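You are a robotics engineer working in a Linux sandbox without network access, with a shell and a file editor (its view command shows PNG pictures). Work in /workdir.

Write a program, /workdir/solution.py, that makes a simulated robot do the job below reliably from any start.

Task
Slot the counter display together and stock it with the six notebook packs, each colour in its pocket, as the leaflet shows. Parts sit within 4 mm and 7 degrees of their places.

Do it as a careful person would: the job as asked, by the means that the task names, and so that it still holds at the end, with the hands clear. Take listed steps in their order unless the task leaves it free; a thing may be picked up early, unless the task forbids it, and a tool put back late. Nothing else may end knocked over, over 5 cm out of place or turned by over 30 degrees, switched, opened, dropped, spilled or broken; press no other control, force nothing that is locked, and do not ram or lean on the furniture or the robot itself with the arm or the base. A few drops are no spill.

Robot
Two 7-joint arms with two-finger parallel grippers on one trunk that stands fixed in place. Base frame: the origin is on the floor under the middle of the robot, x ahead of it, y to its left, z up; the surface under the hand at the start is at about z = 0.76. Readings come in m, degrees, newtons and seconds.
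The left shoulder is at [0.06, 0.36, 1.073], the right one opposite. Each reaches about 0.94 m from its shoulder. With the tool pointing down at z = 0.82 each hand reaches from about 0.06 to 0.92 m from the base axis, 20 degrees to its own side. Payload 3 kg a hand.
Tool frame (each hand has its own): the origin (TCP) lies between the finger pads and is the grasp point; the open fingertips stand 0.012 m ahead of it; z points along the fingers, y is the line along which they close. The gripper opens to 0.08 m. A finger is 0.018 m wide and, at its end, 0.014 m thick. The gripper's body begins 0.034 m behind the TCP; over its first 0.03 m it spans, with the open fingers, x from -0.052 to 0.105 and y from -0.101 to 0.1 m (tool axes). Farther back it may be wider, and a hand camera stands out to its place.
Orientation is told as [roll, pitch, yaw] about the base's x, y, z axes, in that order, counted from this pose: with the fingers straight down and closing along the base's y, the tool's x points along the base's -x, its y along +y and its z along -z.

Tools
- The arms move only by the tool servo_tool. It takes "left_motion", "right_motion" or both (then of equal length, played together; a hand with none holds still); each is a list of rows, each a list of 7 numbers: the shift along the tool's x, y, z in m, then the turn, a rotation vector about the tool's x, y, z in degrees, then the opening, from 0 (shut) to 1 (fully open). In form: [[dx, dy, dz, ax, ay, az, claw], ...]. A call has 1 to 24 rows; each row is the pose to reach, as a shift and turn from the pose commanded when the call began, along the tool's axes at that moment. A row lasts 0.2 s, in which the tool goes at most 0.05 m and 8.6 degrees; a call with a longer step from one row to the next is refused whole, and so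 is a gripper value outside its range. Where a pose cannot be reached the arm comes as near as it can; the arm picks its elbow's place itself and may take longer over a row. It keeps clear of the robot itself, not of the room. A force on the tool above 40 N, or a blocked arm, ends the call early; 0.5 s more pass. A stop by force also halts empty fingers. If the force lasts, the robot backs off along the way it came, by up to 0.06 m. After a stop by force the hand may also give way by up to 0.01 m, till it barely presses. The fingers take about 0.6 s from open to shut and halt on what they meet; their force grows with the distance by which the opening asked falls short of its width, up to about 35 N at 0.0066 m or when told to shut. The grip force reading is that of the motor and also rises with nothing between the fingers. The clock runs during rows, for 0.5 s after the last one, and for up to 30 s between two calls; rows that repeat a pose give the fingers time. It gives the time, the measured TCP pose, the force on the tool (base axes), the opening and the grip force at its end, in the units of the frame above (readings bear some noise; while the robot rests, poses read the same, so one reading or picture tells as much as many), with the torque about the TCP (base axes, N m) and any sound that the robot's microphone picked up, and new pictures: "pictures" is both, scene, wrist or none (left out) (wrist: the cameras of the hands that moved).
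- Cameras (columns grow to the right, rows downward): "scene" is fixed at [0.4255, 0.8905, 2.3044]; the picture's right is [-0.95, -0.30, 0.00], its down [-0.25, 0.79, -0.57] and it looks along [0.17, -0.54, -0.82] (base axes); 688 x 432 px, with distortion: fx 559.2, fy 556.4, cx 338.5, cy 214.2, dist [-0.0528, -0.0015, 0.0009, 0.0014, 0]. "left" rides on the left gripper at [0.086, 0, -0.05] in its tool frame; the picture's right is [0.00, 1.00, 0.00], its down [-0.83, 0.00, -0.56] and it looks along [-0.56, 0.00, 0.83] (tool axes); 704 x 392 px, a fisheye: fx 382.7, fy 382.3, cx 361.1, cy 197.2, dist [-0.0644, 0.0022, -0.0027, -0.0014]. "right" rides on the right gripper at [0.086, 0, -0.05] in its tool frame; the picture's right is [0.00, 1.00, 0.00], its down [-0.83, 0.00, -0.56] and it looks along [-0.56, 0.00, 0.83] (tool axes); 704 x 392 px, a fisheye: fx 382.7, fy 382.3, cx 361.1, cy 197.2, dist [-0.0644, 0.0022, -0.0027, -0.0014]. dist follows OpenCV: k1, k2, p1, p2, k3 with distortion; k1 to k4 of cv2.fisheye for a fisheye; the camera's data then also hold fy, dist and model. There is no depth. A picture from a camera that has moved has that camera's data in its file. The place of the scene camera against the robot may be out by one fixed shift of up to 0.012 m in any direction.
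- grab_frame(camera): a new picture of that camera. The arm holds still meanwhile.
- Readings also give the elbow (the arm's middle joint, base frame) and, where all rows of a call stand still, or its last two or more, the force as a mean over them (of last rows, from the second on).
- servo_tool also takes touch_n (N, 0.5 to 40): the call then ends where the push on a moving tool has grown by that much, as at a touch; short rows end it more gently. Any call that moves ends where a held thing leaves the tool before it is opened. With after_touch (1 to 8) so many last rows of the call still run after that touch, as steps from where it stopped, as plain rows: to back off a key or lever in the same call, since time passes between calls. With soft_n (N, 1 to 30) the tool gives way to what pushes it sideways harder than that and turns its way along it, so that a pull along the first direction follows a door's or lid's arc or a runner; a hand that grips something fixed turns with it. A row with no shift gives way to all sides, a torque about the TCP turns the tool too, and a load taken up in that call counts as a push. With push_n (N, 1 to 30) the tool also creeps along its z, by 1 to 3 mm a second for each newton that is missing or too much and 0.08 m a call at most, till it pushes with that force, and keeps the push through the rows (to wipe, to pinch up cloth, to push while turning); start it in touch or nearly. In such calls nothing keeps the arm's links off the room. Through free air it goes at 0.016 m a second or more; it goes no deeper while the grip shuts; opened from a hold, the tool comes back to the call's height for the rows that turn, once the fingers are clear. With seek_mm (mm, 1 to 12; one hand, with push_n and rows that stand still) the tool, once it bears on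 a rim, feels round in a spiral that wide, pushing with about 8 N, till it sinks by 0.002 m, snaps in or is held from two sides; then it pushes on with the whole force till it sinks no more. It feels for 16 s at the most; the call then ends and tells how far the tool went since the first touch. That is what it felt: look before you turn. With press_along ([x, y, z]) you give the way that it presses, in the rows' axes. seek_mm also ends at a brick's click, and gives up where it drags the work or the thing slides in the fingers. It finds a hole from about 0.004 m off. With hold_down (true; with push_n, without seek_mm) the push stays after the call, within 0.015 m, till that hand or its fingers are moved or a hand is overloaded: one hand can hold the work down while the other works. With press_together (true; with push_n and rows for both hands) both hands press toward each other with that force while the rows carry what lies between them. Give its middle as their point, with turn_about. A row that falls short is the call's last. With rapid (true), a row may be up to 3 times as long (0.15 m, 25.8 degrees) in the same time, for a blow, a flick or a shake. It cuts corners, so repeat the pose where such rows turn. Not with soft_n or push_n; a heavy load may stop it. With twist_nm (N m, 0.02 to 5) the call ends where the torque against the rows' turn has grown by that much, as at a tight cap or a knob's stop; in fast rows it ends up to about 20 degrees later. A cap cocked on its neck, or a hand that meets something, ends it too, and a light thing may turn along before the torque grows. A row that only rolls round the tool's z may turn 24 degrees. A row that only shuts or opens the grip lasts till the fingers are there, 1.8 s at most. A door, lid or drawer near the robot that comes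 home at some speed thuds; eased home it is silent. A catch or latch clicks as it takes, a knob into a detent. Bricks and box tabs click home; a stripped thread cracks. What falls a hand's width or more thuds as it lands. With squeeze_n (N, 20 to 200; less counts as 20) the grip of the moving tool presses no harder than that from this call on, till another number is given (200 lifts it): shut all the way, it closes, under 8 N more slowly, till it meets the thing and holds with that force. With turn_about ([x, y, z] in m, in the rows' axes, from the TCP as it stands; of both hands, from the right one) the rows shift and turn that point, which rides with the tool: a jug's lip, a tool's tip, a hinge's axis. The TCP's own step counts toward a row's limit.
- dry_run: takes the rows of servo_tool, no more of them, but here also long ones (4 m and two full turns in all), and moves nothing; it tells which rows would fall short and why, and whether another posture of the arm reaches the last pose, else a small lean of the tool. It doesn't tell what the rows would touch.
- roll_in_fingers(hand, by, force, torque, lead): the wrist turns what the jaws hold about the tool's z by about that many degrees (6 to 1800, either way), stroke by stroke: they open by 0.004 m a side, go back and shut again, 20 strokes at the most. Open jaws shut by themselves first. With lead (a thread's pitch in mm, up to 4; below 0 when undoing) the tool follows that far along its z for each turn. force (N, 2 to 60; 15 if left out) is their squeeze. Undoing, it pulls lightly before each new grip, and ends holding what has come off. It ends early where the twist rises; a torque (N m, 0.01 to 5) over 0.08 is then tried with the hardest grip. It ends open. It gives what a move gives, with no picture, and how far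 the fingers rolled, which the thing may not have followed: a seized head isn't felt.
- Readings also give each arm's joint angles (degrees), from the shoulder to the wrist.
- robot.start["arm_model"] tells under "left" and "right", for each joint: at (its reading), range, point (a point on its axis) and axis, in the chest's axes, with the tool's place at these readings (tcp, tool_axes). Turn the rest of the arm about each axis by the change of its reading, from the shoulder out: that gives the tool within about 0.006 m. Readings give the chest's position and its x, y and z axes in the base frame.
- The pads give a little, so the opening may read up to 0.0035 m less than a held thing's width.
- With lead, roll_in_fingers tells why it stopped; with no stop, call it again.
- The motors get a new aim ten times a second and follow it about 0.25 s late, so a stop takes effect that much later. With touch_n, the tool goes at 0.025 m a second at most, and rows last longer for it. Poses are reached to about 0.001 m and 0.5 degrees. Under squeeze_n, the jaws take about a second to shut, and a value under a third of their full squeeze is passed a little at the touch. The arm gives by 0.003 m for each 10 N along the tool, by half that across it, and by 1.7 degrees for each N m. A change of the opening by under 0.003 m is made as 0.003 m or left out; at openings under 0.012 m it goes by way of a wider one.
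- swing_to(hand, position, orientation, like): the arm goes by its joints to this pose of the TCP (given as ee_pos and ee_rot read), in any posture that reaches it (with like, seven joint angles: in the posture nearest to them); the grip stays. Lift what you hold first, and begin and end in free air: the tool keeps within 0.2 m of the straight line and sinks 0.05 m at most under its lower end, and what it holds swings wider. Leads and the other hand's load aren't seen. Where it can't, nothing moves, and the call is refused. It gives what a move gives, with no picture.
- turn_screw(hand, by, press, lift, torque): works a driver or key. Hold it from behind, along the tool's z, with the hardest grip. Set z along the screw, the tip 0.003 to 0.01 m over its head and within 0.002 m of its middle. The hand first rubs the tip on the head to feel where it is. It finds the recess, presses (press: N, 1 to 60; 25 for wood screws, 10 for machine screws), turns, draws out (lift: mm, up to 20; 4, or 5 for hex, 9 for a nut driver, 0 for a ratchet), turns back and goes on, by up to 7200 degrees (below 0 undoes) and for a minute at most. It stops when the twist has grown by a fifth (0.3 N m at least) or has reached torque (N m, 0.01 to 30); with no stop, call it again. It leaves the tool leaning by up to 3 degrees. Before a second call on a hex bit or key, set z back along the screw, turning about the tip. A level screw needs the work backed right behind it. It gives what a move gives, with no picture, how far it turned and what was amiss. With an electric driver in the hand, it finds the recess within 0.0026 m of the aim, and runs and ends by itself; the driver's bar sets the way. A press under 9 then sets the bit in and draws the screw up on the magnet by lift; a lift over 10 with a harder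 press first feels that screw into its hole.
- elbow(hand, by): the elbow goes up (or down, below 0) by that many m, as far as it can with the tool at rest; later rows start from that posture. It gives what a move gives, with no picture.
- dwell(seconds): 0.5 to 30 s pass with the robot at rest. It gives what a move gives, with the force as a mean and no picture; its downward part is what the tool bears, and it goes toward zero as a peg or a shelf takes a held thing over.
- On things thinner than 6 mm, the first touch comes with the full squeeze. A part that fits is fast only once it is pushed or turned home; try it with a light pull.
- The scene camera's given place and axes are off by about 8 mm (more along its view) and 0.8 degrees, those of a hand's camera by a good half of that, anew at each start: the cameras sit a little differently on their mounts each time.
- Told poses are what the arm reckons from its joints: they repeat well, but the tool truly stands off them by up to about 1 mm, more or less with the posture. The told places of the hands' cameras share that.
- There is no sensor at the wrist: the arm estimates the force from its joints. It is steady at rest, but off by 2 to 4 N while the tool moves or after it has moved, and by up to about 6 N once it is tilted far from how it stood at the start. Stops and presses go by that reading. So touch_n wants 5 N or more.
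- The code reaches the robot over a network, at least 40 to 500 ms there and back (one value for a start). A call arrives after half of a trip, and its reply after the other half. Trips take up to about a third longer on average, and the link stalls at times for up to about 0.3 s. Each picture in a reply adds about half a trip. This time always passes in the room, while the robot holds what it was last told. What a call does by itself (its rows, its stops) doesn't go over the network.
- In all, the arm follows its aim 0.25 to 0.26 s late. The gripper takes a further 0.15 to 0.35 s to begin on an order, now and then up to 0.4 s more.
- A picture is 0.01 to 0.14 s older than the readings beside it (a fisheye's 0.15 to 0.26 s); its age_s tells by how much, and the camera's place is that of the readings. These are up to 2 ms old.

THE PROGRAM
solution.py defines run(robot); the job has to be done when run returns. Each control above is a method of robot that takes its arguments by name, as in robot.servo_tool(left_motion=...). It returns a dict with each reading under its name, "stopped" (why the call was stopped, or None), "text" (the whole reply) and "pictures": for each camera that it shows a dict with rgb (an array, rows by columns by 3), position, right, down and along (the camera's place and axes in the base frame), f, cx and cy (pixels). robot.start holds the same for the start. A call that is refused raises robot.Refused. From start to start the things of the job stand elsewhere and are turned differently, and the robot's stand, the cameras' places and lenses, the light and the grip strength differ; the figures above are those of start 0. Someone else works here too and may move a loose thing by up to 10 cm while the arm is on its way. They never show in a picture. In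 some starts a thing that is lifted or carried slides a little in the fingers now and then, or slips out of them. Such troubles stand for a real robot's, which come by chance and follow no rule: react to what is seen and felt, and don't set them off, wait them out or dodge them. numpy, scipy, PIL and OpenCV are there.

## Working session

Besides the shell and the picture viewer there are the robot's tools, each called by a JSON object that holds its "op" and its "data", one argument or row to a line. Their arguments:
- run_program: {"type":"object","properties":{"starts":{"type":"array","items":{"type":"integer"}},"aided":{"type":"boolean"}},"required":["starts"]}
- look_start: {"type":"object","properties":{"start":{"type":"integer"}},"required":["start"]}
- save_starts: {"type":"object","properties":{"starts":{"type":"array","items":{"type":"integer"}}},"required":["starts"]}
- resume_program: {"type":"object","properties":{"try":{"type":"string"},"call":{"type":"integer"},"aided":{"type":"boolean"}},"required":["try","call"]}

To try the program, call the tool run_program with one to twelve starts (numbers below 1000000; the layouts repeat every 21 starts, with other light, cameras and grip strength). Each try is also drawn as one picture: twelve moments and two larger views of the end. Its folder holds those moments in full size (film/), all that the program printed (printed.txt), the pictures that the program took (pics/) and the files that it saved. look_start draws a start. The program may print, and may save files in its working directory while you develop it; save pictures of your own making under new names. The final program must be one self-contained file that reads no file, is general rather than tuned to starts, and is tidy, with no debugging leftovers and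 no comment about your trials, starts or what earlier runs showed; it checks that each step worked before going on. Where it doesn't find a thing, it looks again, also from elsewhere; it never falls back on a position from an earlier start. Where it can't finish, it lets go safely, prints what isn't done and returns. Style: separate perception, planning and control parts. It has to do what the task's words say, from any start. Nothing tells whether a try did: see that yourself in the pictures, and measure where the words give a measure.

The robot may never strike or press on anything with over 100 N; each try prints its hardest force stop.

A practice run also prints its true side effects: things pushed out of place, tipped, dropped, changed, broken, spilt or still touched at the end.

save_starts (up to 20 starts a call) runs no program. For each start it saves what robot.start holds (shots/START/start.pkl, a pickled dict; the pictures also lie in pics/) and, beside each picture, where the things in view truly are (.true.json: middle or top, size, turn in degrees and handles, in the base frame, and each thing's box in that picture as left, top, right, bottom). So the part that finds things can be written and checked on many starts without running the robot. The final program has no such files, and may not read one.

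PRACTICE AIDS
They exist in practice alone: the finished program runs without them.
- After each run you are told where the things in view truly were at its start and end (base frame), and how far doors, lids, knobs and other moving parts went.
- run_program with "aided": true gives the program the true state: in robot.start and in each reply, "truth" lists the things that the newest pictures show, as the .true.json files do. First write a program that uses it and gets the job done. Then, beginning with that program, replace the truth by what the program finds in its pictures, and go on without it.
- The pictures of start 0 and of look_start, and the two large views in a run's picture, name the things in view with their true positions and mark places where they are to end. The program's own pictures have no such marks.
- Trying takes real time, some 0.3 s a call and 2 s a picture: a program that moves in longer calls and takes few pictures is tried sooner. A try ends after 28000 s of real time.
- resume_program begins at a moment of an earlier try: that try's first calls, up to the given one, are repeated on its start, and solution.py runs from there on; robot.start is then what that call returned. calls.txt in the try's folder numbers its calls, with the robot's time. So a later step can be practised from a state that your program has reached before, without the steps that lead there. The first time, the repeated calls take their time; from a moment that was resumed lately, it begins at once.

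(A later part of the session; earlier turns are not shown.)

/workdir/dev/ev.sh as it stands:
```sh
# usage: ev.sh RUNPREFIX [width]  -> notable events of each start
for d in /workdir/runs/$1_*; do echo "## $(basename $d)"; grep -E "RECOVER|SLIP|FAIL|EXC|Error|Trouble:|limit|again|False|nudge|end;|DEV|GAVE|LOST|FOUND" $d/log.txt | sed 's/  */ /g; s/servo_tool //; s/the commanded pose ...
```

```bash
cd /workdir && sed -n 1,360p src/c_planning.py
```

```text
# ======================================================================================
# PLANNING
# ======================================================================================

DOWN = np.diag([-1.0, 1.0, -1.0, 1.0])          # the tool with its fingers straight down
SIDE = {"left": 1, "right": -1}
OTHER = {"left": "right", "right": "left"}
SHOULDER = {hand: np.array([0.06, 0.36 * SIDE[hand], 1.073]) for hand in HANDS}
UPPER_ARM, FOREARM, FOREARM_KINK, WRIST_OFFSET, WRIST_TO_TCP = 0.3266, 0.3928, 12.0, 0.088, 0.207
LONGEST_STRETCH, SHORTEST_STRETCH, FARTHEST_ACROSS = 0.711, 0.24, 0.22
TWIST_MIDDLE, TWIST_SPAN = -45.0, 157.0         # of the last joint
MOST_BEND, MOST_ROLL = 135.0, 115.0             # between forearm and tool, and about the forearm
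STEEPEST = 67.0                                 # the tool's tilt near to things
STAND_OFF = 0.065                               # of a hand that looks at what it is about to grip
APPROACH = (0, 0.015, 0.03, STAND_OFF)          # where its room is checked on the way in
WAY_IN = 0.008                                  # from fingertips to a part, when they begin to feel their way
HANDS_APART, WRISTS_APART, ARMS_APART = 0.025, 0.2, 0.05
CAMERA_IN_TOOL, CAMERA_DIP = np.array([0.086, 0, -0.05]), 56.0


def tool_pose(position, yaw=0.0, pitch=0.0):
    return pose(position, yaw, pitch) @ DOWN


def backed_off(tool, distance):
    return tool @ pose((0, 0, -distance))


def dot(first, second):
    return (first * second).sum(-1, keepdims=True)


def tilt_of(tools):
    """How far the fingers point away from straight down."""
    return np.degrees(np.arccos(np.clip(-tools[..., 2, 2], -1, 1)))


class Wrist:
    """How an arm with its elbow up holds the tool, or each of several tools."""

    def __init__(self, hand, tools):
        axis = tools[..., :3, 2]
        forearm = flange = tools[..., :3, 3] - WRIST_TO_TCP * axis - SHOULDER[hand]
        for _ in range(2):
            out = unit(forearm - dot(forearm, axis) * axis)
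            centre = flange - WRIST_OFFSET * out
            length = np.sqrt(dot(centre, centre))
            cosine = (length ** 2 + FOREARM ** 2 - UPPER_ARM ** 2) / (2 * length * FOREARM)
            droop = np.arccos(np.clip(cosine, -1, 1)) + np.radians(FOREARM_KINK)
            under = unit(centre * centre[..., 2:] / length ** 2 - EZ)
            forearm = centre / length * np.cos(droop) + under * np.sin(droop)
        twist = np.degrees(np.arctan2(-dot(out, tools[..., :3, 1]), -dot(out, tools[..., :3, 0])))[..., 0]
        self.stretch, self.twist = length[..., 0], wrap(SIDE[hand] * twist - TWIST_MIDDLE)
        self.bend = np.degrees(np.arccos(np.clip(dot(forearm, axis)[..., 0], -1, 1)))
        self.roll = np.degrees(np.arccos(np.clip(dot(unit(np.cross(forearm, axis)), unit(np.cross(EZ, centre)))[..., 0], -1, 1)))
        self.forearm, inward = np.zeros(tools.shape), SIDE[hand] * np.cross(axis, out)
        self.forearm[..., :3, :] = np.stack([np.cross(inward, forearm), inward, forearm, centre + SHOULDER[hand]], -1)
        self.forearm[..., 3, 3] = 1


def reaches(hand, tools):
    wrist = Wrist(hand, tools)
    easy = (tilt_of(tools) < 8) | (wrist.roll <= np.minimum(4 * wrist.bend - 45, MOST_ROLL)) & (wrist.bend <= MOST_BEND)
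    return (easy & (SHORTEST_STRETCH <= wrist.stretch) & (wrist.stretch <= LONGEST_STRETCH)
            & (np.abs(wrist.twist) <= TWIST_SPAN) & (SIDE[hand] * wrist.forearm[..., 1, 3] >= -FARTHEST_ACROSS))


def within_reach(hand, tool):
    """The pose, drawn toward the shoulder as far as the arm's length demands."""
    for _ in range(6):
        excess = Wrist(hand, tool).stretch - LONGEST_STRETCH
        if excess <= 0:
            break
        tool = pose(unit((SHOULDER[hand] - tool[:3, 3]) * (1, 1, 0)) * (excess + 0.0003)) @ tool
    return tool


def leg(hand, start, end, step=0.04, turn=7.5):
    """Poses along a straight line, with the tool turning the way round that the wrist can go."""
    def coordinates(tool):
        tilt = unit(np.cross(-EZ, tool[:3, 2])) * tilt_of(tool)
        out = tool[:3, 3] - SHOULDER[hand]
        middle = np.degrees(np.arctan2(out[1], out[0])) + TWIST_MIDDLE * SIDE[hand]
        yaw = yaw_of(step_pose([0, 0, 0, *-tilt]) @ tool @ DOWN)
        return np.r_[tool[:3, 3], tilt[:2], middle + wrap(yaw - middle)]

    first, change = coordinates(start), coordinates(end) - coordinates(start)
    if gap_between(start, end)[1] < 10:
        change[5] = wrap(change[5])
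    count = int(max(np.linalg.norm(change[:3]) / step, np.linalg.norm(change[3:]) / turn)) + 1
    return [step_pose([*values[:5], 0]) @ pose(yaw=values[5]) @ DOWN
            for values in (first + change * (i + 1) / count for i in range(count))]


def box_gaps(first, second, poses):
    """For each pose of the first boxes in the frame of the second, a lower bound of their
    distance, from the axes that may separate them. Boxes come as (lows, highs)."""
    turns = poses[:, :3, :3]
    own, eye = turns.transpose(0, 2, 1), np.broadcast_to(np.eye(3), turns.shape)
    mixed = np.cross(eye[:, :, None], own[:, None] + (1e-7, 2e-7, 3e-7)).reshape(-1, 9, 3)
    axes = np.concatenate([eye, own, unit(mixed)], axis=1)
    middles = (first[0] + first[1]) / 2 @ own + poses[:, None, :3, 3]
    at_first = axes @ middles.transpose(0, 2, 1)
    half_first = np.abs(axes @ turns) @ (first[1] - first[0]).T / 2
    at_second, half_second = axes @ (second[0] + second[1]).T / 2, np.abs(axes) @ (second[1] - second[0]).T / 2
    gaps = np.abs(at_first[..., None] - at_second[:, :, None]) - half_first[..., None] - half_second[:, :, None]
    return gaps.max(1).min((1, 2))


def clearance(movers, poses, scene, most=0.06):
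    """For each pose, the room between the scene and the bodies that ride in that pose's frame."""
    poses = np.reshape(poses, (-1, 4, 4))
    room = np.full(len(poses), most)
    for mover, body in itertools.product(movers, scene):
        relative = inverse(body.pose) @ poses @ mover.pose
        middles = relative[:, :3, :3] @ mover.shape.middle + relative[:, :3, 3]
        outside = np.maximum(np.abs(middles - body.shape.middle) - body.shape.size / 2, 0)
        near = np.linalg.norm(outside, axis=1) - np.linalg.norm(mover.shape.size) / 2 < room
        if near.any():
            gaps = box_gaps((mover.shape.lows, mover.shape.highs), (body.shape.lows, body.shape.highs),
                            relative[near])
            room[near] = np.minimum(room[near], gaps)
    return room


def arm_room(hand, tools, scene):
    """The room that the forearm has, with the tool in each of these poses."""
    return clearance([Body("forearm", np.eye(4), LOWER_ARM)], Wrist(hand, np.array(tools)).forearm, scene, 0.02)


def arms_apart(*tools):
    """The room between the two arms, for each pair of poses of the left tool and the right one."""
    links = [((Body("forearm", np.eye(4), LOWER_ARM), Wrist(hand, poses).forearm), (Body("palm", np.eye(4), PALM), poses))
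             for hand, poses in zip(HANDS, tools)]
    return np.min([clearance([left], np.linalg.inv(at_right) @ at_left, [right], 0.1)
                   for (left, at_left), (right, at_right) in itertools.product(*links)], axis=0)


def room_for(body, places, scene, most=0.06):
    """The room that a body would have in each of these places."""
    return clearance([Body(body.kind, np.eye(4), body.shape)], places, scene, most)


def hand_movers(opening, hold=None):
    """The bodies that ride with a tool: the hand, and what it holds."""
    movers = hand_bodies(np.eye(4), opening)
    return movers + [Body(hold.part.kind, inverse(hold.grip))] if hold else movers


def route(hand, start, goal, movers, scene):
    """Up, across and down, at the lowest height that leaves enough room. Returns the poses and that room."""
    floor, scene = max(start[2, 3], goal[2, 3]), [*scene, TABLE]
    at_start, at_goal = clearance(movers, [start, goal], scene)
    wanted, best = min(0.04, 0.9 * at_goal), None
    for height in np.arange(floor, max(1.33, floor + 0.01), 0.02):
        corners = [start, *(within_reach(hand, raised(end, height - end[2, 3])) for end in (start, goal)), goal]
        pairs = list(zip(corners, corners[1:]))
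        up, across, down = (clearance(movers, leg(hand, *pair, 0.012, 4), scene).min() for pair in pairs)
        up -= min(at_start, 0)
        room = min(across, wanted) + 3 * min(up, down, 0)
        if best is None or room > best[0] + 0.002:
            best = room, min(across, up, down), pairs
        if room >= wanted or across >= wanted and up < 0:
            break
    _, room, pairs = best
    path = [tool for pair in pairs if max(gap_between(*pair)) > 1e-4 for tool in leg(hand, *pair)]
    return [within_reach(hand, tool) for tool in path[:-1]] + [goal], room


def way_out(part, tool, movers, scene):
    """The shift that lifts a gripped part from among the things round it."""
    axes = [axis * np.sign(axis[2]) for axis in part.pose[:3, :3].T]
    ways = [way for way in (*axes, EZ, -tool[:3, 2]) if way[2] > 0.5]

    def room_along(start, way):
        path = [pose(way * lift) @ start for lift in np.arange(0.006, 0.12, 0.008)]
        return np.minimum(clearance(movers, path, scene), 0.001).mean()

    way = max(ways, key=lambda way: room_along(tool, way) + 0.0005 * way[2])
    lifts = np.arange(0.035, 0.13, 0.015)
    return way * next((lift for lift in lifts if room_along(pose(way * lift) @ tool, EZ) > 0), lifts[-1])


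def lift_for(movers, tool, scene, room):
    """How far the tool has to be raised till its bodies have that much room."""
    lifts = np.arange(0, 0.3, 0.001)
    enough = clearance(movers, [raised(tool, lift) for lift in lifts], scene, room + 0.001) >= room
    return lifts[np.argmax(enough)]


class Grasp:
    """A way to take a part: the hand, the tool's pose in the part's frame, the width between
    the fingers and how far they reach down the part's sides; once it is chosen, also the part."""

    def __init__(self, hand, grip, width, depth, cost):
        self.hand, self.grip, self.width, self.depth, self.cost = hand, grip, width, depth, cost
        self.part, self.first_grip = None, grip

    @property
    def gape(self):
        """How far the fingers open round the part."""
        return min(FULL_OPENING, self.width + (0.006 if self.width == PACK_THICKNESS else 0.011))

    @property
    def flat_grip(self):
        """The grip as the pads allow it: the part lies flat between them, and can only slide and turn there."""
        return self.first_grip @ step_pose(pose_step(inverse(self.first_grip) @ self.grip) * (1, 0, 1, 0, 1, 0))

    def changed(self, **values):
        grasp = copy.copy(self)
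        vars(grasp).update(values)
        return grasp


def both_ways(*values):
    return sorted({sign * value for value in values for sign in (-1, 1)})


# The plain grips on an upright part: places along its top edge, depths of the fingertips under
# that edge, and turns of the tool about its closing line. Deep grips bear a part that slides a little.
PLAIN_GRIPS = {
    "panel": ((NOTCH_AT[-1],), (0.04, 0.032, 0.024), (0,)),
    **dict.fromkeys([*BOARD_HEIGHT, "header"],
                    (both_ways(0, 0.035, 0.05, 0.058, 0.068), (0.04, 0.032, 0.024, 0.018, 0.013), (0,))),
    "low riser": (both_ways(0, 0.015, 0.03), (0.024, 0.013), both_ways(0, 20)),
    "tall riser": (both_ways(0, 0.015, 0.03), (0.04, 0.026, 0.013), both_ways(0, 20)),
    "pack": (both_ways(0, 0.012, 0.024, 0.034), (0.036, 0.027, 0.0175), both_ways(0, 15, 30)),
    "post": (both_ways(0, 0.007), (0.04, 0.024), both_ways(*range(0, 70, 6))),
}


def grasps_along(shape, frame, width, alongs, depths, pitches):
    """The grasps over one side of a part. The frame's z points out of that side, its y is the closing line."""
    found = []
    for along, depth, pitch, yaw in itertools.product(alongs, depths, pitches, (0, 180)):
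        grip = frame @ tool_pose((along, 0, FINGER_TIP - depth)) @ pose(pitch=pitch, yaw=yaw)
        sight = inverse(grip) @ pose(shape.middle)
        poor_view = sight[0, 3] > 0.002
        lever = np.linalg.norm(np.cross(grip[:3, 3] - shape.middle, frame[:3, 2]))
        found.append(Grasp(None, grip, width, depth, 20 * lever - 100 * depth + abs(pitch) / 20 + 2 * poor_view))
    rooms = clearance(hand_movers(found[0].gape), [grasp.grip for grasp in found], [Body("part", np.eye(4), shape)])
    return [grasp.changed(hand=hand) for grasp, room in zip(found, rooms) if room > 0.0003 for hand in HANDS]


@functools.cache
def plain_grasps(kind):
    shape = SHAPES[kind]
    return grasps_along(shape, pose(shape.size * EZ), PACK_THICKNESS if kind == "pack" else shape.size[1], *PLAIN_GRIPS[kind])


def pinches(kind):
    """The blocks of a part that fit between the fingers, each with the axis along which they close."""
    shape = SHAPES[kind]
    low, high = shape.lows.min(0), shape.highs.max(0)
    if kind == "pack":
        return [(shape.lows[1] * (1, 1, 0), shape.highs[1], 1)]
    found = [(low, high, axis) for axis in range(3) if shape.size[axis] < FULL_OPENING - 0.004]
    if kind == "panel":
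        found.append((low, np.array([2 * NOTCH_AT[0] - low[0], high[1], BOARD_HEIGHT["price board"] + SLOT_DEPTH]), 2))
    return found


def side_frames(low, high, closing):
    """The four sides of a block round its closing line: each one's frame, its length, and the depth under it."""
    size, axes = high - low, np.eye(3)
    for out in (sign * axes[axis] for axis in range(3) if axis != closing for sign in (1, -1)):
        frame = pose((low + high + out * size) / 2)
        frame[:3, :3] = np.transpose([np.cross(axes[closing], out), axes[closing], out])
        yield frame, np.abs(frame[:3, 0]) @ size, np.abs(out) @ size


@functools.cache
def all_grasps(kind):
    """The grasps for a part that lies in any pose."""
    shape, found = SHAPES[kind], []
    for low, high, closing in pinches(kind):
        for frame, length, room in side_frames(low, high, closing):
            span = max(0.0, length / 2 - 0.012)
            alongs = np.linspace(-span, span, 1 + 2 * round(span / 0.024))
            depths = (0.002, 0.008) if room <= PLATE else [d for d in (0.012, 0.024, 0.038) if d < room + 0.011]
            pitches = both_ways(0, 15, 30) if room <= PLATE else both_ways(0, 20, 40, 60)
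            found += grasps_along(shape, frame, round((high - low)[closing], 4), alongs, depths, pitches)
    on_part = [np.any(np.all((shape.lows - 0.003 < point) & (point < shape.highs + 0.003), axis=1))
               for point in (apply(grasp.grip, (0, 0, FINGER_TIP - min(grasp.depth / 2, 0.009))) for grasp in found)]
    found = list(itertools.compress(found, on_part))
    return plain_grasps(kind) + [grasp.changed(cost=grasp.cost + 1.5 + 3 * (abs(grasp.grip[2, 1]) > 0.5)) for grasp in found]


def hold_for(part, grasp):
    """The opening to ask for and the hardest squeeze: the risers are light cartons."""
    if "riser" in part.kind:
        return grasp.width - 0.004, 20
    return 0.0, 24 if grasp.width == PACK_THICKNESS else 200


def in_reach(options, place):
    """The grasps with which their hands can come to the part there, hold it and lift it a little."""
    found = []
    for hand in HANDS:
        own = [grasp for grasp in options if grasp.hand == hand]
        tools = place @ np.reshape([grasp.grip for grasp in own], (-1, 4, 4))
        outside = tools @ step_pose(np.outer([-grasp.depth - WAY_IN for grasp in own], np.eye(6)[2]))
        able = (reaches(hand, tools) & reaches(hand, raised(tools, 0.035)) & reaches(hand, outside)
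                & (tilt_of(tools) <= STEEPEST))
        strain = 3 * np.maximum(Wrist(hand, tools).stretch - 0.5, 0) + np.maximum(tilt_of(tools) - 30, 0) / 15
        found += [own[i].changed(cost=own[i].cost + strain[i]) for i in np.flatnonzero(able)]
    return found


def with_room(options, place, scene, backs=(0,), least=0.0015, ample=0.0075):
    """The grasps whose hands have room there, and on the last stretch of their way in; the best first."""
    for back in backs:
        found = []
        for gape in {grasp.gape for grasp in options}:
            own = [grasp for grasp in options if grasp.gape == gape]
            tools = backed_off(place @ np.array([grasp.grip for grasp in own]), back)
            rooms = clearance(hand_movers(gape if back < STAND_OFF else FULL_OPENING), tools, scene, ample)
            found += [grasp.changed(cost=grasp.cost + (back == 0) * 200 * (ample - room))
                      for grasp, room in zip(own, rooms) if room >= least]
        options = found
    return sorted(options, key=lambda grasp: grasp.cost)


def usable(options, place, scene, backs=(0,), least=0.0015):
    """The grasps for which hand and forearm have reach and room with the part at that place."""
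    found = []
    options = with_room(in_reach(options, place), place, [*scene, TABLE], backs, least, least + 0.006)
    for hand in HANDS:
        own = [grasp for grasp in options if grasp.hand == hand]
        if own:
            tools = place @ np.array([grasp.grip for grasp in own])
            rooms = [arm_room(hand, backed_off(tools, back), [*scene, TABLE]) for back in {0, max(backs)}]
            found += itertools.compress(own, np.min(rooms, axis=0) >= 0.005)
    return sorted(found, key=lambda grasp: grasp.cost)


def ways_to_take(part, options, scene, least=0.0015):
    """The grasps with which the part can be taken where it is; those that have snagged come last.
    A board that leans toward the part gives way to the fingers."""
    def snags(grasp):
        return sum(np.abs(grasp.grip - grip).max() < 0.4 and gap_between(grasp.grip, grip)[0] < 0.02 for grip in part.snags)

    leaning = [body for body in scene if body is not part and body.thin and leans(body)]
    firm = [body for body in scene if body is not part and body not in leaning]
    firm += [Body(body.kind, as_gripped(body)) for body in leaning]
    options = usable(options, as_gripped(part), firm, APPROACH, least)
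    options = with_room(options, as_gripped(part), leaning, least=-0.006, ample=least)
    return sorted((grasp.changed(part=part, cost=grasp.cost + 2.5 * snags(grasp)) for grasp in options), key=cost_of)


class Goal:
    """Where a part is to go: its poses there, the things round it, and from how high it may be let go."""

    def __init__(self, part, place, scene, drop=0.0):
        self.places, self.drop = [place @ turn for turn in turns_of(part)], drop
        self.scene = [body for body in scene if body is not part]

    def ways(self, options, least=0.0015, backs=(0,)):
```

```bash
cd /workdir && sed -n 360,690p src/c_planning.py; cat src/d_control.py
```

```text
    def ways(self, options, least=0.0015, backs=(0,)):
        """The grasps that suit the goal, each with the pose that it gives the part; the best first."""
        found = [(grasp, place) for place in self.places
                 for grasp in usable(options, raised(place, self.drop), self.scene, backs, least)]
        return sorted(found, key=lambda way: way[0].cost)


def plan_grasp(part, scene, goal=None, least=0.0015):
    """The best plain grasp that has reach and room both where the part is and at its goal."""
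    options = ways_to_take(part, plain_grasps(part.kind), scene, least)
    if goal is not None:
        options = [grasp for grasp, _ in goal.ways(options)]
    return options[0] if options else None


def cost_of(grasp):
    return np.inf if grasp is None else grasp.cost


def plan_pick(part, scene, goal):
    """A grasp for a part in any pose: one that suits the goal, or else one that leads to such a grasp
    by way of the table or of the other hand."""
    grasp = plan_grasp(part, scene, goal)
    if grasp is not None and not part.snags:
        return grasp
    options, others = ways_to_take(part, all_grasps(part.kind), scene), [body for body in scene if body is not part]
    direct = next((grasp for grasp, _ in goal.ways(options)), None)
    options = [grasp for grasp in options if grasp.cost + 6 < cost_of(direct)]
    if not options:
        return direct
    takers = [grasp for grasp, _ in goal.ways(all_grasps(part.kind))]
    givers = options[:6] + options[6::1 + len(options) // 30]
    stops = [] if direct else plan_stops(part, goal, others)
    ways = itertools.chain((grasp for stop in stops for grasp, _ in stop.ways(options)),
                           (giver for giver in givers if any(meetings(giver, takers, others))),
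                           (giver for giver in givers[:12] if any(relays(giver, takers, others))))
    return next(ways, direct)


def plan_stops(part, goal, scene):
    """The ways to stand a riser or a pack on the table for a new grip: first those from which it can
    go to the goal, then those from which it can go to one of these."""
    turns = {"pack": [pose()], "low riser": [pose(), pose(pitch=90)],
             "tall riser": [pose(), pose(pitch=90), pose(roll=90)]}.get(part.kind, [])
    spots = [spot for spot in table_spots(np.array([0.5, 0, TABLE_Z]), (-0.45, 0.45)) if not yaw_of(spot)]
    rooms = clearance([Body("spot", np.eye(4), Shape().block(0.1, 0.1, 0.15))], spots, scene, 0.1)
    sides = np.array([spot[1, 3] for spot in spots])
    spots = [spots[np.argmax(np.where(side * sides > 0.1, rooms, -1) - 0.01 * np.abs(sides))] for side in SIDE.values()]
    places = [come_to_rest(part.shape, spot @ pose(yaw=yaw) @ turn @ pose(-part.shape.middle))
              for spot in spots for turn in turns for yaw in range(0, 180 if part.reversible else 360, 45)]
    stops = [Goal(part, place, scene) for place in places if room_for(part, place, scene)[0] >= 0.015]

    def grips(ways):
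        return {(grasp.hand, grasp.grip.tobytes()): grasp.cost for grasp, _ in ways[::-1]}

    offers, found = {stop: grips(stop.ways(all_grasps(part.kind), 0.003, APPROACH)) for stop in stops}, []
    wanted = grips(goal.ways(all_grasps(part.kind))) if stops else {}
    for _ in range(2):
        costs = {stop: min((cost + wanted[key] for key, cost in offer.items() if key in wanted), default=np.inf)
                 for stop, offer in offers.items() if stop not in found}
        level = sorted((stop for stop in costs if costs[stop] < np.inf), key=costs.get)
        wanted = {key: cost + costs[stop] for stop in level[::-1] for key, cost in offers[stop].items()}
        found += level
    return found


MEETINGS = np.array([pose((x, y, z), yaw, pitch, roll) for x in (0.45, 0.55, 0.68) for y in (0, 0.13, -0.13)
                     for z in (0.93, 1.02, 1.12) for yaw in both_ways(0, 30) for pitch in both_ways(0, 25)
                     for roll in both_ways(0, 20)])


def meetings(giver, takers, scene):
    """The ways in which one hand can offer its part so that the other gets one of the takers' grasps:
    each as that grasp and the part's pose."""
    part = giver.part
    giving = [body for back in (0, 0.04) for body in hand_bodies(backed_off(giver.grip, back), giver.gape)]
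    wrist = apply(giver.grip, (0, 0, -WRIST_TO_TCP))
    takers = [grasp for grasp in takers if grasp.hand != giver.hand
              and np.linalg.norm(apply(grasp.grip, (0, 0, -WRIST_TO_TCP)) - wrist) > WRISTS_APART]
    takers = with_room(takers, np.eye(4), giving, (0, 0.035, STAND_OFF), HANDS_APART, HANDS_APART + 0.006)
    for taker in takers[:6] + takers[6::1 + len(takers) // 14]:
        grips = {grasp.hand: grasp.grip for grasp in (giver, taker)}
        across = unit(apply(grips["left"], (0, 0, -WRIST_TO_TCP)) - apply(grips["right"], (0, 0, -WRIST_TO_TCP)))
        up = -grips["left"][:3, 2] - grips["right"][:3, 2] + 0.05 * grips["left"][:3, 0] + 0.04 * grips["right"][:3, 0]
        up = unit(up - (up @ across) * across)
        frame = pose((giver.grip + taker.grip)[:3, 3] / 2)
        frame[:3, :3] = np.transpose([np.cross(across, up), across, up])
        places = MEETINGS @ inverse(frame)
        able, strain = np.ones(len(places), bool), 3 * places[:, 2, 3] + 2 * np.abs(places[:, 1, 3])
        for hand, back in itertools.product(HANDS, (0, STAND_OFF)):
            tools = backed_off(places @ grips[hand], back)
            arm = Wrist(hand, tools)
            able &= reaches(hand, tools) & (tilt_of(tools) < 100)
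            strain += (tilt_of(tools) / 70) ** 2 + ((arm.bend - 70) / 70) ** 2 + (arm.twist / TWIST_SPAN) ** 4
        movers = [Body(part.kind, np.eye(4)), *giving, *hand_bodies(backed_off(taker.grip, 0.03), FULL_OPENING)]
        places = places[able][np.argsort(strain[able])[:60]]
        places = places[clearance(movers, places, [*scene, TABLE]) >= 0.05]
        if len(places):
            yield taker.changed(part=part), places[0]


def relays(giver, takers, scene):
    """The meetings after which the first hand can take the part back with one of the takers' grasps."""
    firm = [grasp for grasp in all_grasps(giver.part.kind) if grasp.depth > 0.02]
    return (meeting for meeting in meetings(giver, firm, scene) if any(meetings(meeting[0], takers, scene)))


def cautious_steps(distance, narrows):
    """Steps along a way; they are shortest round the depths at which something may be met."""
    depths = np.linspace(0, distance, int(np.ceil(max(distance, 0) / 0.0011)) + 1)[1:]
    near = np.abs(depths[:, None] - narrows).min(1) < 0.0045
    return depths[near | (np.arange(len(depths))[::-1] % 3 == 0)]


POST_LEAN, POST_INSET = 8.0, 0.003


def post_corner(hand):
    """Toward which corner of its hole a post is led: the back one on the hand's own side."""
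    return np.array([-SIDE[hand], 1.0, 0])


def entering_pose(kind, place, hand):
    """How a part goes down toward its place: a panel with its back corner first, a post leaning
    with one corner well inside the hole, and a part for a pocket a little off the back wall."""
    if kind == "panel":
        corner = pose((0.07, 0, 0))
        return place @ corner @ pose(pitch=2.5) @ inverse(corner)
    if kind == "post":
        way = post_corner(hand)
        corner = pose(place[:3, 3] + way * POST_SIDE / 2)
        return corner @ step_pose([*-way * POST_INSET, *np.cross(EZ, way) * POST_LEAN]) @ inverse(corner) @ place
    return pose((0, -0.0015 * (kind in POCKETED), 0)) @ place


def plan_true_up(post, place, scene, hands):
    """A wide grasp round the top of a leaning post, were it upright, that closes along its lean."""
    closing = np.argmax(np.abs((inverse(place) @ post.pose)[:2, 2]))
    options = [grasp.changed(width=0.032) for grasp in all_grasps("post")
               if grasp.hand in hands and abs(grasp.grip[closing, 1]) > 0.9 and grasp.grip[2, 3] > POST_LENGTH - 0.02]
    return next(iter(usable(options, place, scene, (0, STAND_OFF))), None)


def looking_pose(target, bearing, distance, dip=CAMERA_DIP, tilt=0.0):
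    """The tool's pose whose camera sees the target from that far, along that bearing and dip."""
    tool = tool_pose((0, 0, 0), bearing, -tilt)
    ray = pose(yaw=bearing, pitch=dip)[:3, 0]
    return pose(target - distance * ray - apply(tool, CAMERA_IN_TOOL)) @ tool


def plan_lookout(hand, target, bearings, scene, keep_off=(), distances=(0.24, 0.28, 0.32, 0.36, 0.4, 0.45),
                 slants=((45, 0), (35, 12), (60, 0))):
    """Where an empty hand can stand to see the target: near to it, and along a liked bearing."""
    options = itertools.product(enumerate(bearings), enumerate(distances), enumerate(slants))
    movers = hand_movers(FULL_OPENING)
    for (_, bearing), (_, distance), (_, slant) in sorted(options, key=lambda o: sum(rank for rank, _ in o)):
        tool = looking_pose(target, bearing, distance, *slant)
        if (reaches(hand, tool) and tool[2, 3] > TABLE_Z + 0.06 and clearance(movers, tool, scene)[0] >= 0.03
                and clearance(movers, tool, keep_off, 0.08)[0] >= 0.07):
            return tool
    return None


TABLE_FRONT = 0.39                              # no thing is set down nearer than this
SITE_X, SITE_YAW = 0.53, -90.0
SITE_SHIFT, SITE_TURN = 0.018, 6.0              # how near to the site is near enough
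TURNING_ROOM = 0.055                            # the plinth is turned this much nearer, away from the racks


def plan_site(plinth, scene):
    """Where the display is to be built: facing the robot, in reach of both hands, clear of the racks."""
    sites = [pose((SITE_X, y, TABLE_Z), SITE_YAW) for y in np.arange(-0.12, 0.121, 0.01)]
    deep = Body("plinth", pose((0, 0.05, 0)), Shape().block(*plinth.shape.size[:2] + (0, 0.1), PLINTH_TOP))
    room = clearance([deep], sites, scene, 0.06)
    return sites[int(np.argmax(room - 0.2 * np.abs([site[1, 3] for site in sites])))]


def turn_to(place, goal):
    return wrap(yaw_of(goal) - yaw_of(place))


def swept_by(plinth, site):
    """The room that the plinth takes on its way to the site, and with the fingertips that turn it there."""
    shift, turn = site[:3, 3] - plinth.pose[:3, 3], turn_to(plinth.pose, site)
    wide = Shape().block(*plinth.shape.size[:2] + 0.04 * (abs(turn) > SITE_TURN), PLINTH_TOP)
    return ([Body("plinth", pose(shift * share) @ plinth.pose) for share in np.linspace(0, 1, 6)]
            + [Body("plinth", site @ pose(yaw=-turn * share), wide) for share in np.linspace(0, 1, 2 + int(abs(turn) / 12))])


def leading(flags):
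    """How many of the flags are set, from the first one on."""
    return int(np.argmin(np.r_[flags, False]))


def free_run(hand, tools, scene):
    """The first of these poses, as far as the shut hand and its arm have reach and room."""
    tools = np.array(tools)
    free = (clearance(hand_movers(0.0), tools, scene, 0.01) >= 0.008) & (arm_room(hand, tools, scene) >= 0.01)
    return tools[:leading(reaches(hand, tools) & free)]


def plan_drag(plinth, site, scene):
    """Fingertips on the plinth's leading rim draw it toward the site; it lags a little behind them.
    Returns the hand and its poses."""
    shift = 1.06 * (site[:3, 3] - plinth.pose[:3, 3])
    heading, rim = unit(shift @ plinth.pose[:3, :3]), plinth.shape.size[:2] / 2 - 0.017
    point = apply(plinth.pose, heading / np.max(np.abs(heading[:2]) / rim) + (PLINTH_TOP + FINGER_TIP) * EZ)
    runs = [(hand, free_run(hand, [tool_pose(point + shift * share, yaw * SIDE[hand])
                                   for share in np.linspace(0, 1, 20)], scene))
            for hand, yaw in itertools.product(HANDS, (-90, -45, -135, 0))]
    return max(((hand, run) for hand, run in runs if len(run) > 3), default=None,
               key=lambda option: len(option[1]) - Wrist(option[0], option[1][0]).stretch)


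def plan_carry(plinth, site, scene):
    """Both hands take the plinth between their shut fingertips, and turn and slide it toward the site as far as they
    can. At its long sides they keep apart by pushing near opposite corners, which serves only to turn it.
    Returns each hand's poses, which begin and end clear of the plinth, and its last pose."""
    turn, half, shift = turn_to(plinth.pose, site), plinth.shape.size / 2, site[:3, 3] - plinth.pose[:3, 3]
    places = np.array([pose(shift * min(1, share * max(1, abs(turn) / 30))) @ plinth.pose @ pose(yaw=turn * share)
                       for share in np.linspace(0, 1, 3 + int(abs(turn) / 3 + np.linalg.norm(shift) / 0.01))])

    def hold(hand, out, lever):
        point, options = out * half + np.sign(turn) * lever * np.cross(EZ, out) + (0.014 + FINGER_TIP) * EZ, []
        for yaw in range(0, 360, 30):
            finger = np.abs(out @ pose(yaw=yaw)[:3, :3]) @ (0.009, 0.016, 0)
            pressing, clear = (places @ tool_pose(point + out * (finger + gap), yaw) for gap in (-0.005, 0.011))
            options.append((min(len(free_run(hand, tools, scene)) for tools in (pressing, clear)), pressing, clear))
        return max(options, key=lambda option: option[0] + SIDE[hand] * option[1][option[0] // 2, 1, 0])

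    plans, holds = [], [(EX, 0), (EX, 0.04), (EX, 0.07)] + [(EY, 0.085), (EY, 0.11)] * bool(abs(turn) >= SITE_TURN)
    for (out, lever), sign in itertools.product(holds, (1, -1)):
        counts, pressing, clear = zip(*(hold(hand, sign * SIDE[hand] * out, lever) for hand in HANDS))
        count = min(*counts, leading(arms_apart(*pressing) >= ARMS_APART))
        if count >= 3 and pressing[0][0, 1, 3] > pressing[1][0, 1, 3]:
            paths = [[off[0], on[0], *on[:count], on[count - 1], off[count - 1]] for on, off in zip(pressing, clear)]
            plans.append((dict(zip(HANDS, paths)), places[count - 1]))
    return max(plans, key=lambda plan: len(plan[0]["left"]), default=None)


def plan_touch(part, shifts, scene):
    """A hand and its poses, to draw the part through these shifts with a fingertip on its leading half."""
    for lead in (0.02, 0.035, 0):
        over = part.middle + lead * unit(shifts[-1, :3, 3]) + 0.3 * EZ
        shares = [free_share(point, (point - 0.6 * EZ)[None], part, 0.003)[0]
                  for point in over + 0.007 * np.array([EX, EY, -EX, -EY])]
        if max(shares) == 1:
            continue
        top = over + (FINGER_TIP - 0.6 * min(shares) - 0.003) * EZ
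        for hand, tilt, yaw in itertools.product(sorted(HANDS, key=lambda hand: -SIDE[hand] * top[1]),
                                                 (0, 15, 30), range(0, 360, 30)):
            path = shifts @ tool_pose(top, yaw, -tilt)
            if len(free_run(hand, path, scene)) == len(path):
                return hand, path
    return None


def plan_nudge(part, scene, handy):
    """A part that cannot be gripped where it lies is drawn to a place where it is handy, along a way
    on which it does not tip over. Returns the hand and its poses."""
    others, flat = [body for body in scene if body is not part], come_to_rest(part.shape, part.pose)
    size, least = part.shape.size, min(0.008, room_for(part, part.pose, others)[0] - 0.001)
    ways = [pose(yaw=yaw)[:3, :3] @ flat[:3, np.argmin(np.abs(flat[2, :3]) - size)] for yaw in range(0, 360, 30)]
    ways = [way for way in ways if np.max(np.abs(way @ flat[:3, :3]) / size) * (np.abs(flat[2, :3]) @ size) < 0.62]
    for distance, way in itertools.product((0.02, 0.04, 0.06, 0.08, 0.11, 0.14, 0.18, 0.23), ways):
        shifts, moved = np.array([pose(way * distance * share) for share in np.linspace(0, 1, 11)]), copy.copy(part)
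        moved.pose = shifts[-1] @ flat
        if (moved.middle[0] >= TABLE_FRONT and room_for(part, shifts @ part.pose, others).min() >= least
                and room_for(part, moved.pose, others)[0] >= 0.008):
            plan = plan_touch(part, shifts, others)
            if plan and handy(moved, others):
                return plan
    return None


def table_spots(near, span):
    """Places on the strip of table in front of the racks, the nearest first."""
    spots = [pose((x, y, TABLE_Z), yaw) for x in np.arange(TABLE_FRONT, 0.6, 0.025) for y in np.arange(*span, 0.025)
             for yaw in (0, 90) if (y > span[0] + 0.04 if yaw else x > TABLE_FRONT + 0.02)]
    return sorted(spots, key=lambda spot: np.linalg.norm(spot[:3, 3] - near))


def plan_aside(hold, held, scene):
    """A free spot for a part that is held in that pose, with its lowest face on the table."""
    level = come_to_rest(hold.part.shape, held)
    middle = apply(level, hold.part.shape.middle)
    places = np.array(table_spots(middle, (-0.6, 0.6))) @ pose((-middle[0], -middle[1], -TABLE_Z)) @ level
    rooms = room_for(hold.part, places, scene)
    return next((place for margin in (0.055, 0.02) for place in places[rooms >= margin]
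                 if usable([hold], place, scene)), None)


SMALL_PULL, SMALL_TURN = 0.04, 20.0             # well short of putting a rack out of place


def plan_pull(rack, home, scene):
    """Where a rack is to be drawn so that its parts can be taken. The board rack goes back to its
    home later; the others stay, and are drawn only a little."""
    base, origin, yaw = rack[0], home[:3, 3], yaw_of(home)
    if base.kind == "post stand":
        way = unit((SHOULDER["left" if origin[1] > 0 else "right"] - origin) * (1, 1, 0))
        turn = np.clip(wrap(np.degrees(np.arctan2(way[1], way[0])) + 90 - yaw, 180), -SMALL_TURN, SMALL_TURN)
        places = (pose(origin + way * SMALL_PULL * shift, yaw + turn * share)
                  for shift in (1, 0.75, 0.5) for share in (1, 0.5, 0))
    else:
        pulls = np.arange(0.025, 0.24, 0.01) if base.kind == "board rack" else (0.03, SMALL_PULL)
        places = (home @ pose((0, -pull, 0)) for spare in (0.03, 0.012, 0.002) for pull in pulls
                  if all_handy(rack, home @ pose((0, spare - pull, 0)), scene))
    place = next((place for place in places if room_for(base, place, scene)[0] >= 0.008
                  and plan_handle(rack, place, scene)), base.pose)
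    distance, angle = gap_between(base.pose, place)
    return place if distance > 0.005 or angle > 4 else None


def all_handy(rack, place, scene):
    """Whether the rack's parts could be taken from straight above, were it at that place."""
    motion = place @ inverse(rack[0].pose)
    return all(usable([grasp for grasp in plain_grasps(part.kind) if tilt_of(grasp.grip) < 1], motion @ as_gripped(part), scene)
               for part in rack[1:])


def plan_handle(rack, place, scene):
    """The foremost part by which the rack can be slid to that place, and the grasp for it."""
    for part in sorted(rack[1:], key=lambda part: part.middle[0]):
        options = ways_to_take(part, plain_grasps(part.kind), [*scene, *rack])
        for grasp in usable(options, place @ inverse(rack[0].pose) @ as_gripped(part), scene):
            return grasp.changed(part=part)
    return None


# ======================================================================================
# CONTROL
# ======================================================================================

GIVE = 0.0004                                   # of an arm, for each newton
PLAIN_POSTURE = [30, -30, 0, 140, 0, 65, 30]


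class Trouble(Exception):
    """A step did not go as planned."""


class FellShort(Trouble):
    """A hand came only near to its goal."""


class Arms:
    """Moves the arms through poses of the base frame, and keeps their latest readings."""

    ROWS = 22

    def __init__(self, robot):
        self.robot, self.state = robot, robot.start
        self.aim = {hand: self.tool(hand) for hand in HANDS}
        self.claw = {hand: min(1.0, self.opening(hand) / FULL_OPENING) for hand in HANDS}
        self.gripping = set()

    def call(self, control, **arguments):
        try:
            return getattr(self.robot, control)(**arguments)
        except self.robot.Refused as refusal:
            raise Trouble(f"the robot refused: {refusal}") from refusal

    def tool(self, hand):
        roll, pitch, yaw = self.state[f"{hand}_ee_rot"]
        return pose(self.state[f"{hand}_ee_pos"], yaw, pitch, roll) @ DOWN

    def opening(self, hand):
        return self.state[f"{hand}_gripper_width"]

    def force(self, hand):
        return np.array(self.state[f"{hand}_contact_force"])

    def holds(self, hand):
        """Whether something keeps the fingers wider apart than they were told."""
        return self.opening(hand) > self.claw[hand] * FULL_OPENING + 0.0018

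    def picture(self, hand):
        return self.call("grab_frame", camera=hand)["pictures"][hand]

    def play(self, pieces, **options):
        motions = {f"{hand}_motion": [[*pose_step(inverse(self.aim[hand]) @ tool).tolist(), self.claw[hand]]
                                      for tool in piece] for hand, piece in pieces.items()}
        self.state = self.call("servo_tool", **motions, **options)
        for hand, piece in pieces.items():
            self.aim[hand] = self.tool(hand) if self.state["stopped"] else piece[-1]

    def follow(self, paths, **options):
        """Takes each hand through its poses, one row each. Returns why it stopped early, if so."""
        for first in range(0, max(map(len, paths.values())), self.ROWS):
            self.play({hand: path[first:first + self.ROWS] for hand, path in paths.items()}, **options)
            for hand in self.gripping:
                if not self.holds(hand):
                    raise Trouble(f"the {hand} hand has lost what it held")
            if self.state["stopped"]:
                return self.state["stopped"]
        return None

    def travel(self, hand, path):
        """A move through free air."""
        stopped = self.follow({hand: path})
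        distance, angle = gap_between(self.tool(hand), path[-1])
        if not stopped and (distance > 0.002 or angle > 1):
            self.aim[hand] = self.tool(hand)
            stopped = self.follow({hand: leg(hand, self.aim[hand], path[-1]) + path[-1:]})
            distance, angle = gap_between(self.tool(hand), path[-1])
        if stopped:
            raise Trouble(f"the {hand} hand was {stopped}")
        if distance > 0.008 or angle > 3:
            self.aim[hand] = self.tool(hand)
            raise FellShort(f"the {hand} hand fell short of its goal")
        self.aim[hand] = blend(self.aim[hand], self.tool(hand), 0.3)

    def straight(self, hand, goal, step=0.03):
        self.travel(hand, leg(hand, self.aim[hand], goal, step))

    def wound_up(self, hand):
        """Whether the elbow has wandered off to one side."""
        return not -80 < self.state[f"{hand}_joint angles"][2] < 25

    def unwind(self, hand, tool):
        """Takes up the plain posture for this pose; the hand may swing wide meanwhile."""
        turn = Rotation.from_matrix((tool @ DOWN)[:3, :3]).as_euler("xyz", degrees=True)
        self.state = self.call("swing_to", hand=hand, position=tool[:3, 3].tolist(), orientation=turn.tolist(),
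                               like=PLAIN_POSTURE)
        self.aim[hand] = self.tool(hand) if self.state["stopped"] else tool

    def settle(self, hand, goal, point, tolerance=0.0003):
        """Goes to the pose, then trims it till a point of the tool's frame reads as in place."""
        self.straight(hand, goal, 0.015)
        for _ in range(3):
            miss = apply(goal, point) - apply(self.tool(hand), point)
            if np.linalg.norm(miss) < tolerance:
                break
            self.follow({hand: [pose(0.8 * miss) @ self.aim[hand]] * 2})

    def probe(self, hand, shifts, newtons=8.0):
        """Moves through shifts from the present aim till the tool touches. Tells whether it did."""
        return self.follow({hand: [pose(shift) @ self.aim[hand] for shift in shifts]}, touch_n=newtons) is not None

    def wiggle(self, hand, frame, width):
        """Presses down lightly while the tool sways along and about the axes of a level frame."""
        phases = np.linspace(0, 2 * np.pi, self.ROWS + 1)[1:]
        sways = [pose((0.5 * width * np.sin(3 * phase), width * np.sin(2 * phase), 0), 200 * width * np.sin(3 * phase))
                 for phase in phases]
        self.follow({hand: [frame @ sway @ inverse(frame) @ self.aim[hand] for sway in sways]},
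                    push_n=7, press_along=(-self.aim[hand][2, :3]).tolist())
        self.aim[hand] = raised(self.tool(hand), -GIVE * max(0, self.force(hand)[2]))

    def draw(self, hand, shifts, newtons):
        """Presses down on what the hand touches while it makes these shifts."""
        path = [pose(shift) @ self.aim[hand] for shift in shifts]
        self.follow({hand: path[:1] * 2 + path}, push_n=newtons, press_along=(-self.aim[hand][2, :3]).tolist())
        self.aim[hand] = self.tool(hand)

    def set_opening(self, hand, width, squeeze=200):
        claw = float(np.clip(width / FULL_OPENING, 0, 1))
        if claw != self.claw[hand]:
            self.claw[hand] = claw
            self.play({hand: [self.aim[hand]] * 2}, squeeze_n=squeeze)
```

```bash
cd /workdir && bash dev/ev.sh 051 190; ls runs/051_start41 | head -40; cat dev/L.sh; cat dev/sub.py
```

```text
## 051_start31
[ 82 213.6] . {} STOP row 4 (left hand): the force on the tool passed its limit at l [0.4655 0.2165 0.7862] F[0.2, 4.6, 0.3] w0.0099 r [ 0.4778 -0.071 0.7859] F[0.5, 0.3, -0.9] w0.0
[ 96 252.5] . {} STOP row 6 (left hand): the force on the tool passed its limit at l [0.4697 0.2184 0.7854] F[0.1, 1.2, 0.4] w0.0038 r [ 0.4815 -0.0691 0.7855] F[-0.1, -0.7, 0.7] w0.0
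[ 110 288.1] . {} STOP row 5 (left hand): the force on the tool passed its limit at l [0.4693 0.2208 0.7863] F[0.3, 1.0, 0.0] w0.0099 r [ 0.4844 -0.0665 0.7856] F[0.1, -1.6, -0.3] w0.0
[ 795 1564.4] Trouble: the right hand fell short of its goal
[ 795 1564.4] TRAVEL FAIL right (583.8 127.1 995.8 | 0.00 23.30 -179.50) -> (560.9 126.9 1049.1 | 0.00 23.30 -179.50) at (576.7 126.2 1011.6 | 0.10 23.30 -179.40) q [43.6, 26.0, 1.9, 98.7, -
[ 884 1751.0] end; cpu 128
## 051_start34
[ 137 325.0] . {} STOP row 6 (right hand): the force on the tool passed its limit a l [0.4749 0.1868 0.7861] F[-0.2, 1.1, 0.3] w0.0 r [ 0.4845 -0.1016 0.7853] F[-0.2, -1.6, -0.7] w0.0
[ 165 397.7] . {} STOP row 3 (right hand): the force on the tool passed its limit a l [0.5096 0.1882 0.7862] F[0.7, -0.3, -0.3] w0.0 r [ 0.5101 -0.1043 0.7865] F[1.8, -3.5, -2.0] w0.0001
[ 797 1499.0] Trouble: the right hand fell short of its goal
[ 797 1499.0] TRAVEL FAIL right (703.6 -222.7 923.8 | -0.09 0.01 98.37) -> (550.9 94.6 1090.0 | 0.00 0.00 89.71) at (567.7 61.1 1089.9 | 0.10 -0.10 90.50) q [133.6, -78.4, -91.7, 96.1, -78.8
[ 797 1499.0] RECOVER
[ 883 1647.3] Trouble: the right hand fell short of its goal
[ 883 1647.3] TRAVEL FAIL right (593.1 95.0 996.0 | 0.40 28.90 179.60) -> (565.1 95.6 1046.8 | 0.40 28.90 179.60) at (575.6 95.1 1027.3 | 0.50 28.90 179.60) q [52.8, 22.9, -11.0, 105.7, -28.
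[ 991 1839.4] end; cpu 127
## 051_start36
[ 462 871.4] close_on low riser right (0.0 0.0 29.0 | 0.00 0.00 -180.00) tool (488.5 -515.1 789.0 | 0.00 -0.00 179.87) False w 0.041
[ 719 1294.2] part pink pack False (0.00 0.00 0.00 | 0.00 0.00 0.00) sup 0.35
[ 719 1294.2] SLIP/LOST pink pack (564.0 -25.5 846.0 | 0.00 0.00 -90.50)
[ 720 1294.2] Trouble: the pink pack does not sit in its place
[ 720 1294.2] RECOVER
[ 734 1319.0] FOUND pink pack 4 (566.5 -26.9 845.5 | 0.53 -0.19 -88.55) rel (-53.7 28.8 85.5 | 0.53 -0.19 2.08) sup 0.77
[ 883 1595.2] end; cpu 129
## 051_start37
[ 79 198.9] . {'touch_n': 6} STOP row 11 (right hand): the force on the tool passed its limit r [ 0.7576 -0.0746 0.7986] F[-0.1, -0.9, 2.5] w0.0
[ 131 331.9] . {} STOP row 6 (left hand): the force on the tool passed its limit at l [0.4885 0.0756 0.7846] F[0.2, 2.1, -0.6] w0.0 r [ 0.4771 -0.2126 0.7858] F[0.2, 0.2, 2.5] w0.0
[ 146 370.2] . {} STOP row 4 (left hand): the force on the tool passed its limit at l [0.4871 0.0788 0.7859] F[-0.2, 6.7, -0.5] w0.0 r [ 0.4777 -0.2104 0.7858] F[1.0, -0.2, 2.6] w0.0
[ 160 409.7] . {} STOP row 8 (right hand): the force on the tool passed its limit a l [0.5051 0.0771 0.7842] F[-0.8, 1.0, -0.3] w0.0 r [ 0.4986 -0.2112 0.7845] F[2.1, -2.9, 1.9] w0.0099
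[ 299 708.1] Trouble: the left hand has lost what it held
[ 299 708.1] RECOVER
[ 299 708.1] SLIP/LOST low riser (439.9 288.8 794.7 | 0.00 0.00 89.90)
[ 318 744.3] FOUND low riser 4 (443.5 284.7 760.0 | -0.00 0.00 83.52) rel (-352.4 -84.7 -0.0 | 0.00 0.00 174.76) sup 0.85
[ 539 1142.8] Trouble: the left hand has lost what it held
[ 539 1142.8] RECOVER
[ 539 1142.8] SLIP/LOST low riser (424.4 144.5 937.3 | 0.10 0.00 -10.20)
[ 556 1173.2] FOUND low riser 4 (416.6 193.5 760.0 | -0.00 -0.00 -10.32) rel (-261.7 -109.3 0.0 | 0.00 0.00 80.98) sup 0.91
[ 895 1827.1] Trouble: the right hand fell short of its goal
[ 895 1827.1] TRAVEL FAIL right (587.8 -16.2 995.3 | 0.10 -17.80 -1.10) -> (570.1 -16.0 1050.5 | 0.10 -17.80 -1.10) at (577.2 -15.8 1026.8 | 0.10 -17.80 -1.10) q [145.4, -51.6, -95.8, 112.8,
[ 957 1954.1] Trouble: the left hand fell short of its goal
[ 957 1954.1] TRAVEL FAIL left (667.7 258.1 847.6 | 0.02 0.08 -95.28) -> (595.0 -69.6 1115.5 | -0.00 -0.00 -91.32) at (602.1 -36.5 1117.1 | 0.30 -0.10 -91.30) q [142.3, -44.4, -128.8, 109.8,
[ 957 1954.1] RECOVER
[ 996 2035.0] end; cpu 140
## 051_start39
[ 60 174.3] nudge tall riser (587.9 -259.1 760.0 | -0.00 0.00 75.98)
[ 785 1514.0] Trouble: the right hand fell short of its goal
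[ 785 1514.0] TRAVEL FAIL right (601.7 74.8 995.8 | 0.30 23.70 176.60) -> (578.4 76.5 1048.9 | 0.30 23.70 176.60) at (595.3 74.9 1010.3 | 0.30 23.70 176.60) q [21.0, 24.4, 22.7, 103.1, -39.0
[ 792 1527.7] confirm post stand False (0.00 0.00 0.00 | 0.00 0.00 0.00) sup 0.10
[ 795 1531.9] find_again post stand True (3.82 -3.05 -0.00 | -0.00 0.00 0.02)
[ 875 1683.3] Trouble: the right hand fell short of its goal
[ 875 1683.3] TRAVEL FAIL right (380.0 -570.0 1060.0 | 0.00 0.00 0.00) -> (467.1 -119.9 1280.3 | 0.00 0.00 45.00) at (464.7 -130.2 1280.1 | 0.10 0.00 44.00) q [13.3, -38.9, -42.7, 147.4, -27
[ 896 1719.5] end; cpu 174
## 051_start40
[ 823 1697.7] end; cpu 118
## 051_start41
[ 121 305.2] . {} STOP row 4 (right hand): the force on the tool passed its limit a l [0.5134 0.0961 0.7865] F[0.1, -1.0, 0.8] w0.0 r [ 0.4452 -0.1838 0.7865] F[-1.3, -3.7, 5.0] w0.0004
[ 149 375.2] . {} STOP row 4 (left hand): the force on the tool passed its limit at l [0.4794 0.1048 0.7867] F[0.9, 3.4, 0.9] w0.0 r [ 0.4701 -0.1832 0.7859] F[0.8, 0.0, 2.6] w0.0
[ 164 410.0] . {} STOP row 4 (left hand): the force on the tool passed its limit at l [0.4787 0.1052 0.7866] F[-0.9, 6.3, 2.4] w0.0 r [ 0.469 -0.1833 0.7861] F[-1.2, 0.0, 2.1] w0.0
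[ 178 443.7] . {} STOP row 4 (right hand): the force on the tool passed its limit a l [0.4773 0.1032 0.786 ] F[-1.3, 0.4, 0.4] w0.0 r [ 0.4684 -0.185 0.7864] F[-1.5, -5.0, 2.0] w0.0096
[ 873 1708.2] Trouble: the right hand fell short of its goal
[ 873 1708.2] TRAVEL FAIL right (585.6 12.9 995.9 | -0.20 23.60 178.50) -> (562.4 13.3 1049.0 | -0.20 23.60 178.50) at (572.2 12.8 1027.1 | -0.20 23.60 178.60) q [148.8, -67.6, -88.1, 112.0,
[ 978 1887.5] end; cpu 136
## 051_start43
[ 762 1487.9] Trouble: the right hand fell short of its goal
[ 762 1487.9] TRAVEL FAIL right (590.8 1.1 995.2 | 0.10 22.90 -177.60) -> (568.2 0.3 1048.6 | 0.10 22.90 -177.60) at (573.9 0.3 1033.9 | 0.10 22.90 -177.60) q [17.5, 14.4, 18.5, 117.8, -31.9
[ 842 1657.3] end; cpu 122
calls.txt
film
film.png
log.txt
pics
printed.txt
solution.py
state_0000_survey.pkl
state_0014_bring_plinth.pkl
state_0197_calibrate.pkl
state_0216_fit_panel.pkl
state_0250_fit_panel.pkl
state_0286_fit_panel.pkl
state_0355_fit_price_board.pkl
state_0387_fit_low_board.pkl
state_0422_fit_high_board.pkl
state_0452_fit_tall_board.pkl
state_0497_fit_low_riser.pkl
state_0536_fit_low_riser.pkl
state_0568_fit_tall_riser.pkl
state_0601_fit_tall_riser.pkl
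state_0632_fit_blue_pack.pkl
state_0663_fit_orange_pack.pkl
state_0695_fit_red_pack.pkl
state_0730_fit_green_pack.pkl
state_0761_fit_pink_pack.pkl
state_0793_fit_purple_pack.pkl
state_0824_fit_post.pkl
state_0876_fit_post.pkl
state_0920_fit_header.pkl
# usage: L.sh RUN START from to [width]
awk -v a=$3 -v b=$4 '{n=substr($0,2,4)+0} n>=a && n<=b' /workdir/runs/$1_start$2/log.txt | sed 's/  */ /g; s/servo_tool //; s/touch_n/t/; s/(the readings are from after the stop)//' | cut -c1-${5:-200}
T='/workdir/src/bc_table.py'
A,B,S,C,D,J=['/workdir/src/'+n+'.py' for n in ('a_model','b_perception','bb_search','c_planning','d_control','e_job')]
def sub(f, a, b):
    s=open(f).read(); assert s.count(a)==1, (f,a,s.count(a)); open(f,'w').write(s.replace(a,b))
def between(f, a, b, new):
    s=open(f).read(); assert s.count(a)==1,(a,s.count(a)); i=s.index(a); j=s.index(b,i) if b else len(s); open(f,'w').write(s[:i]+new+s[j:])
```

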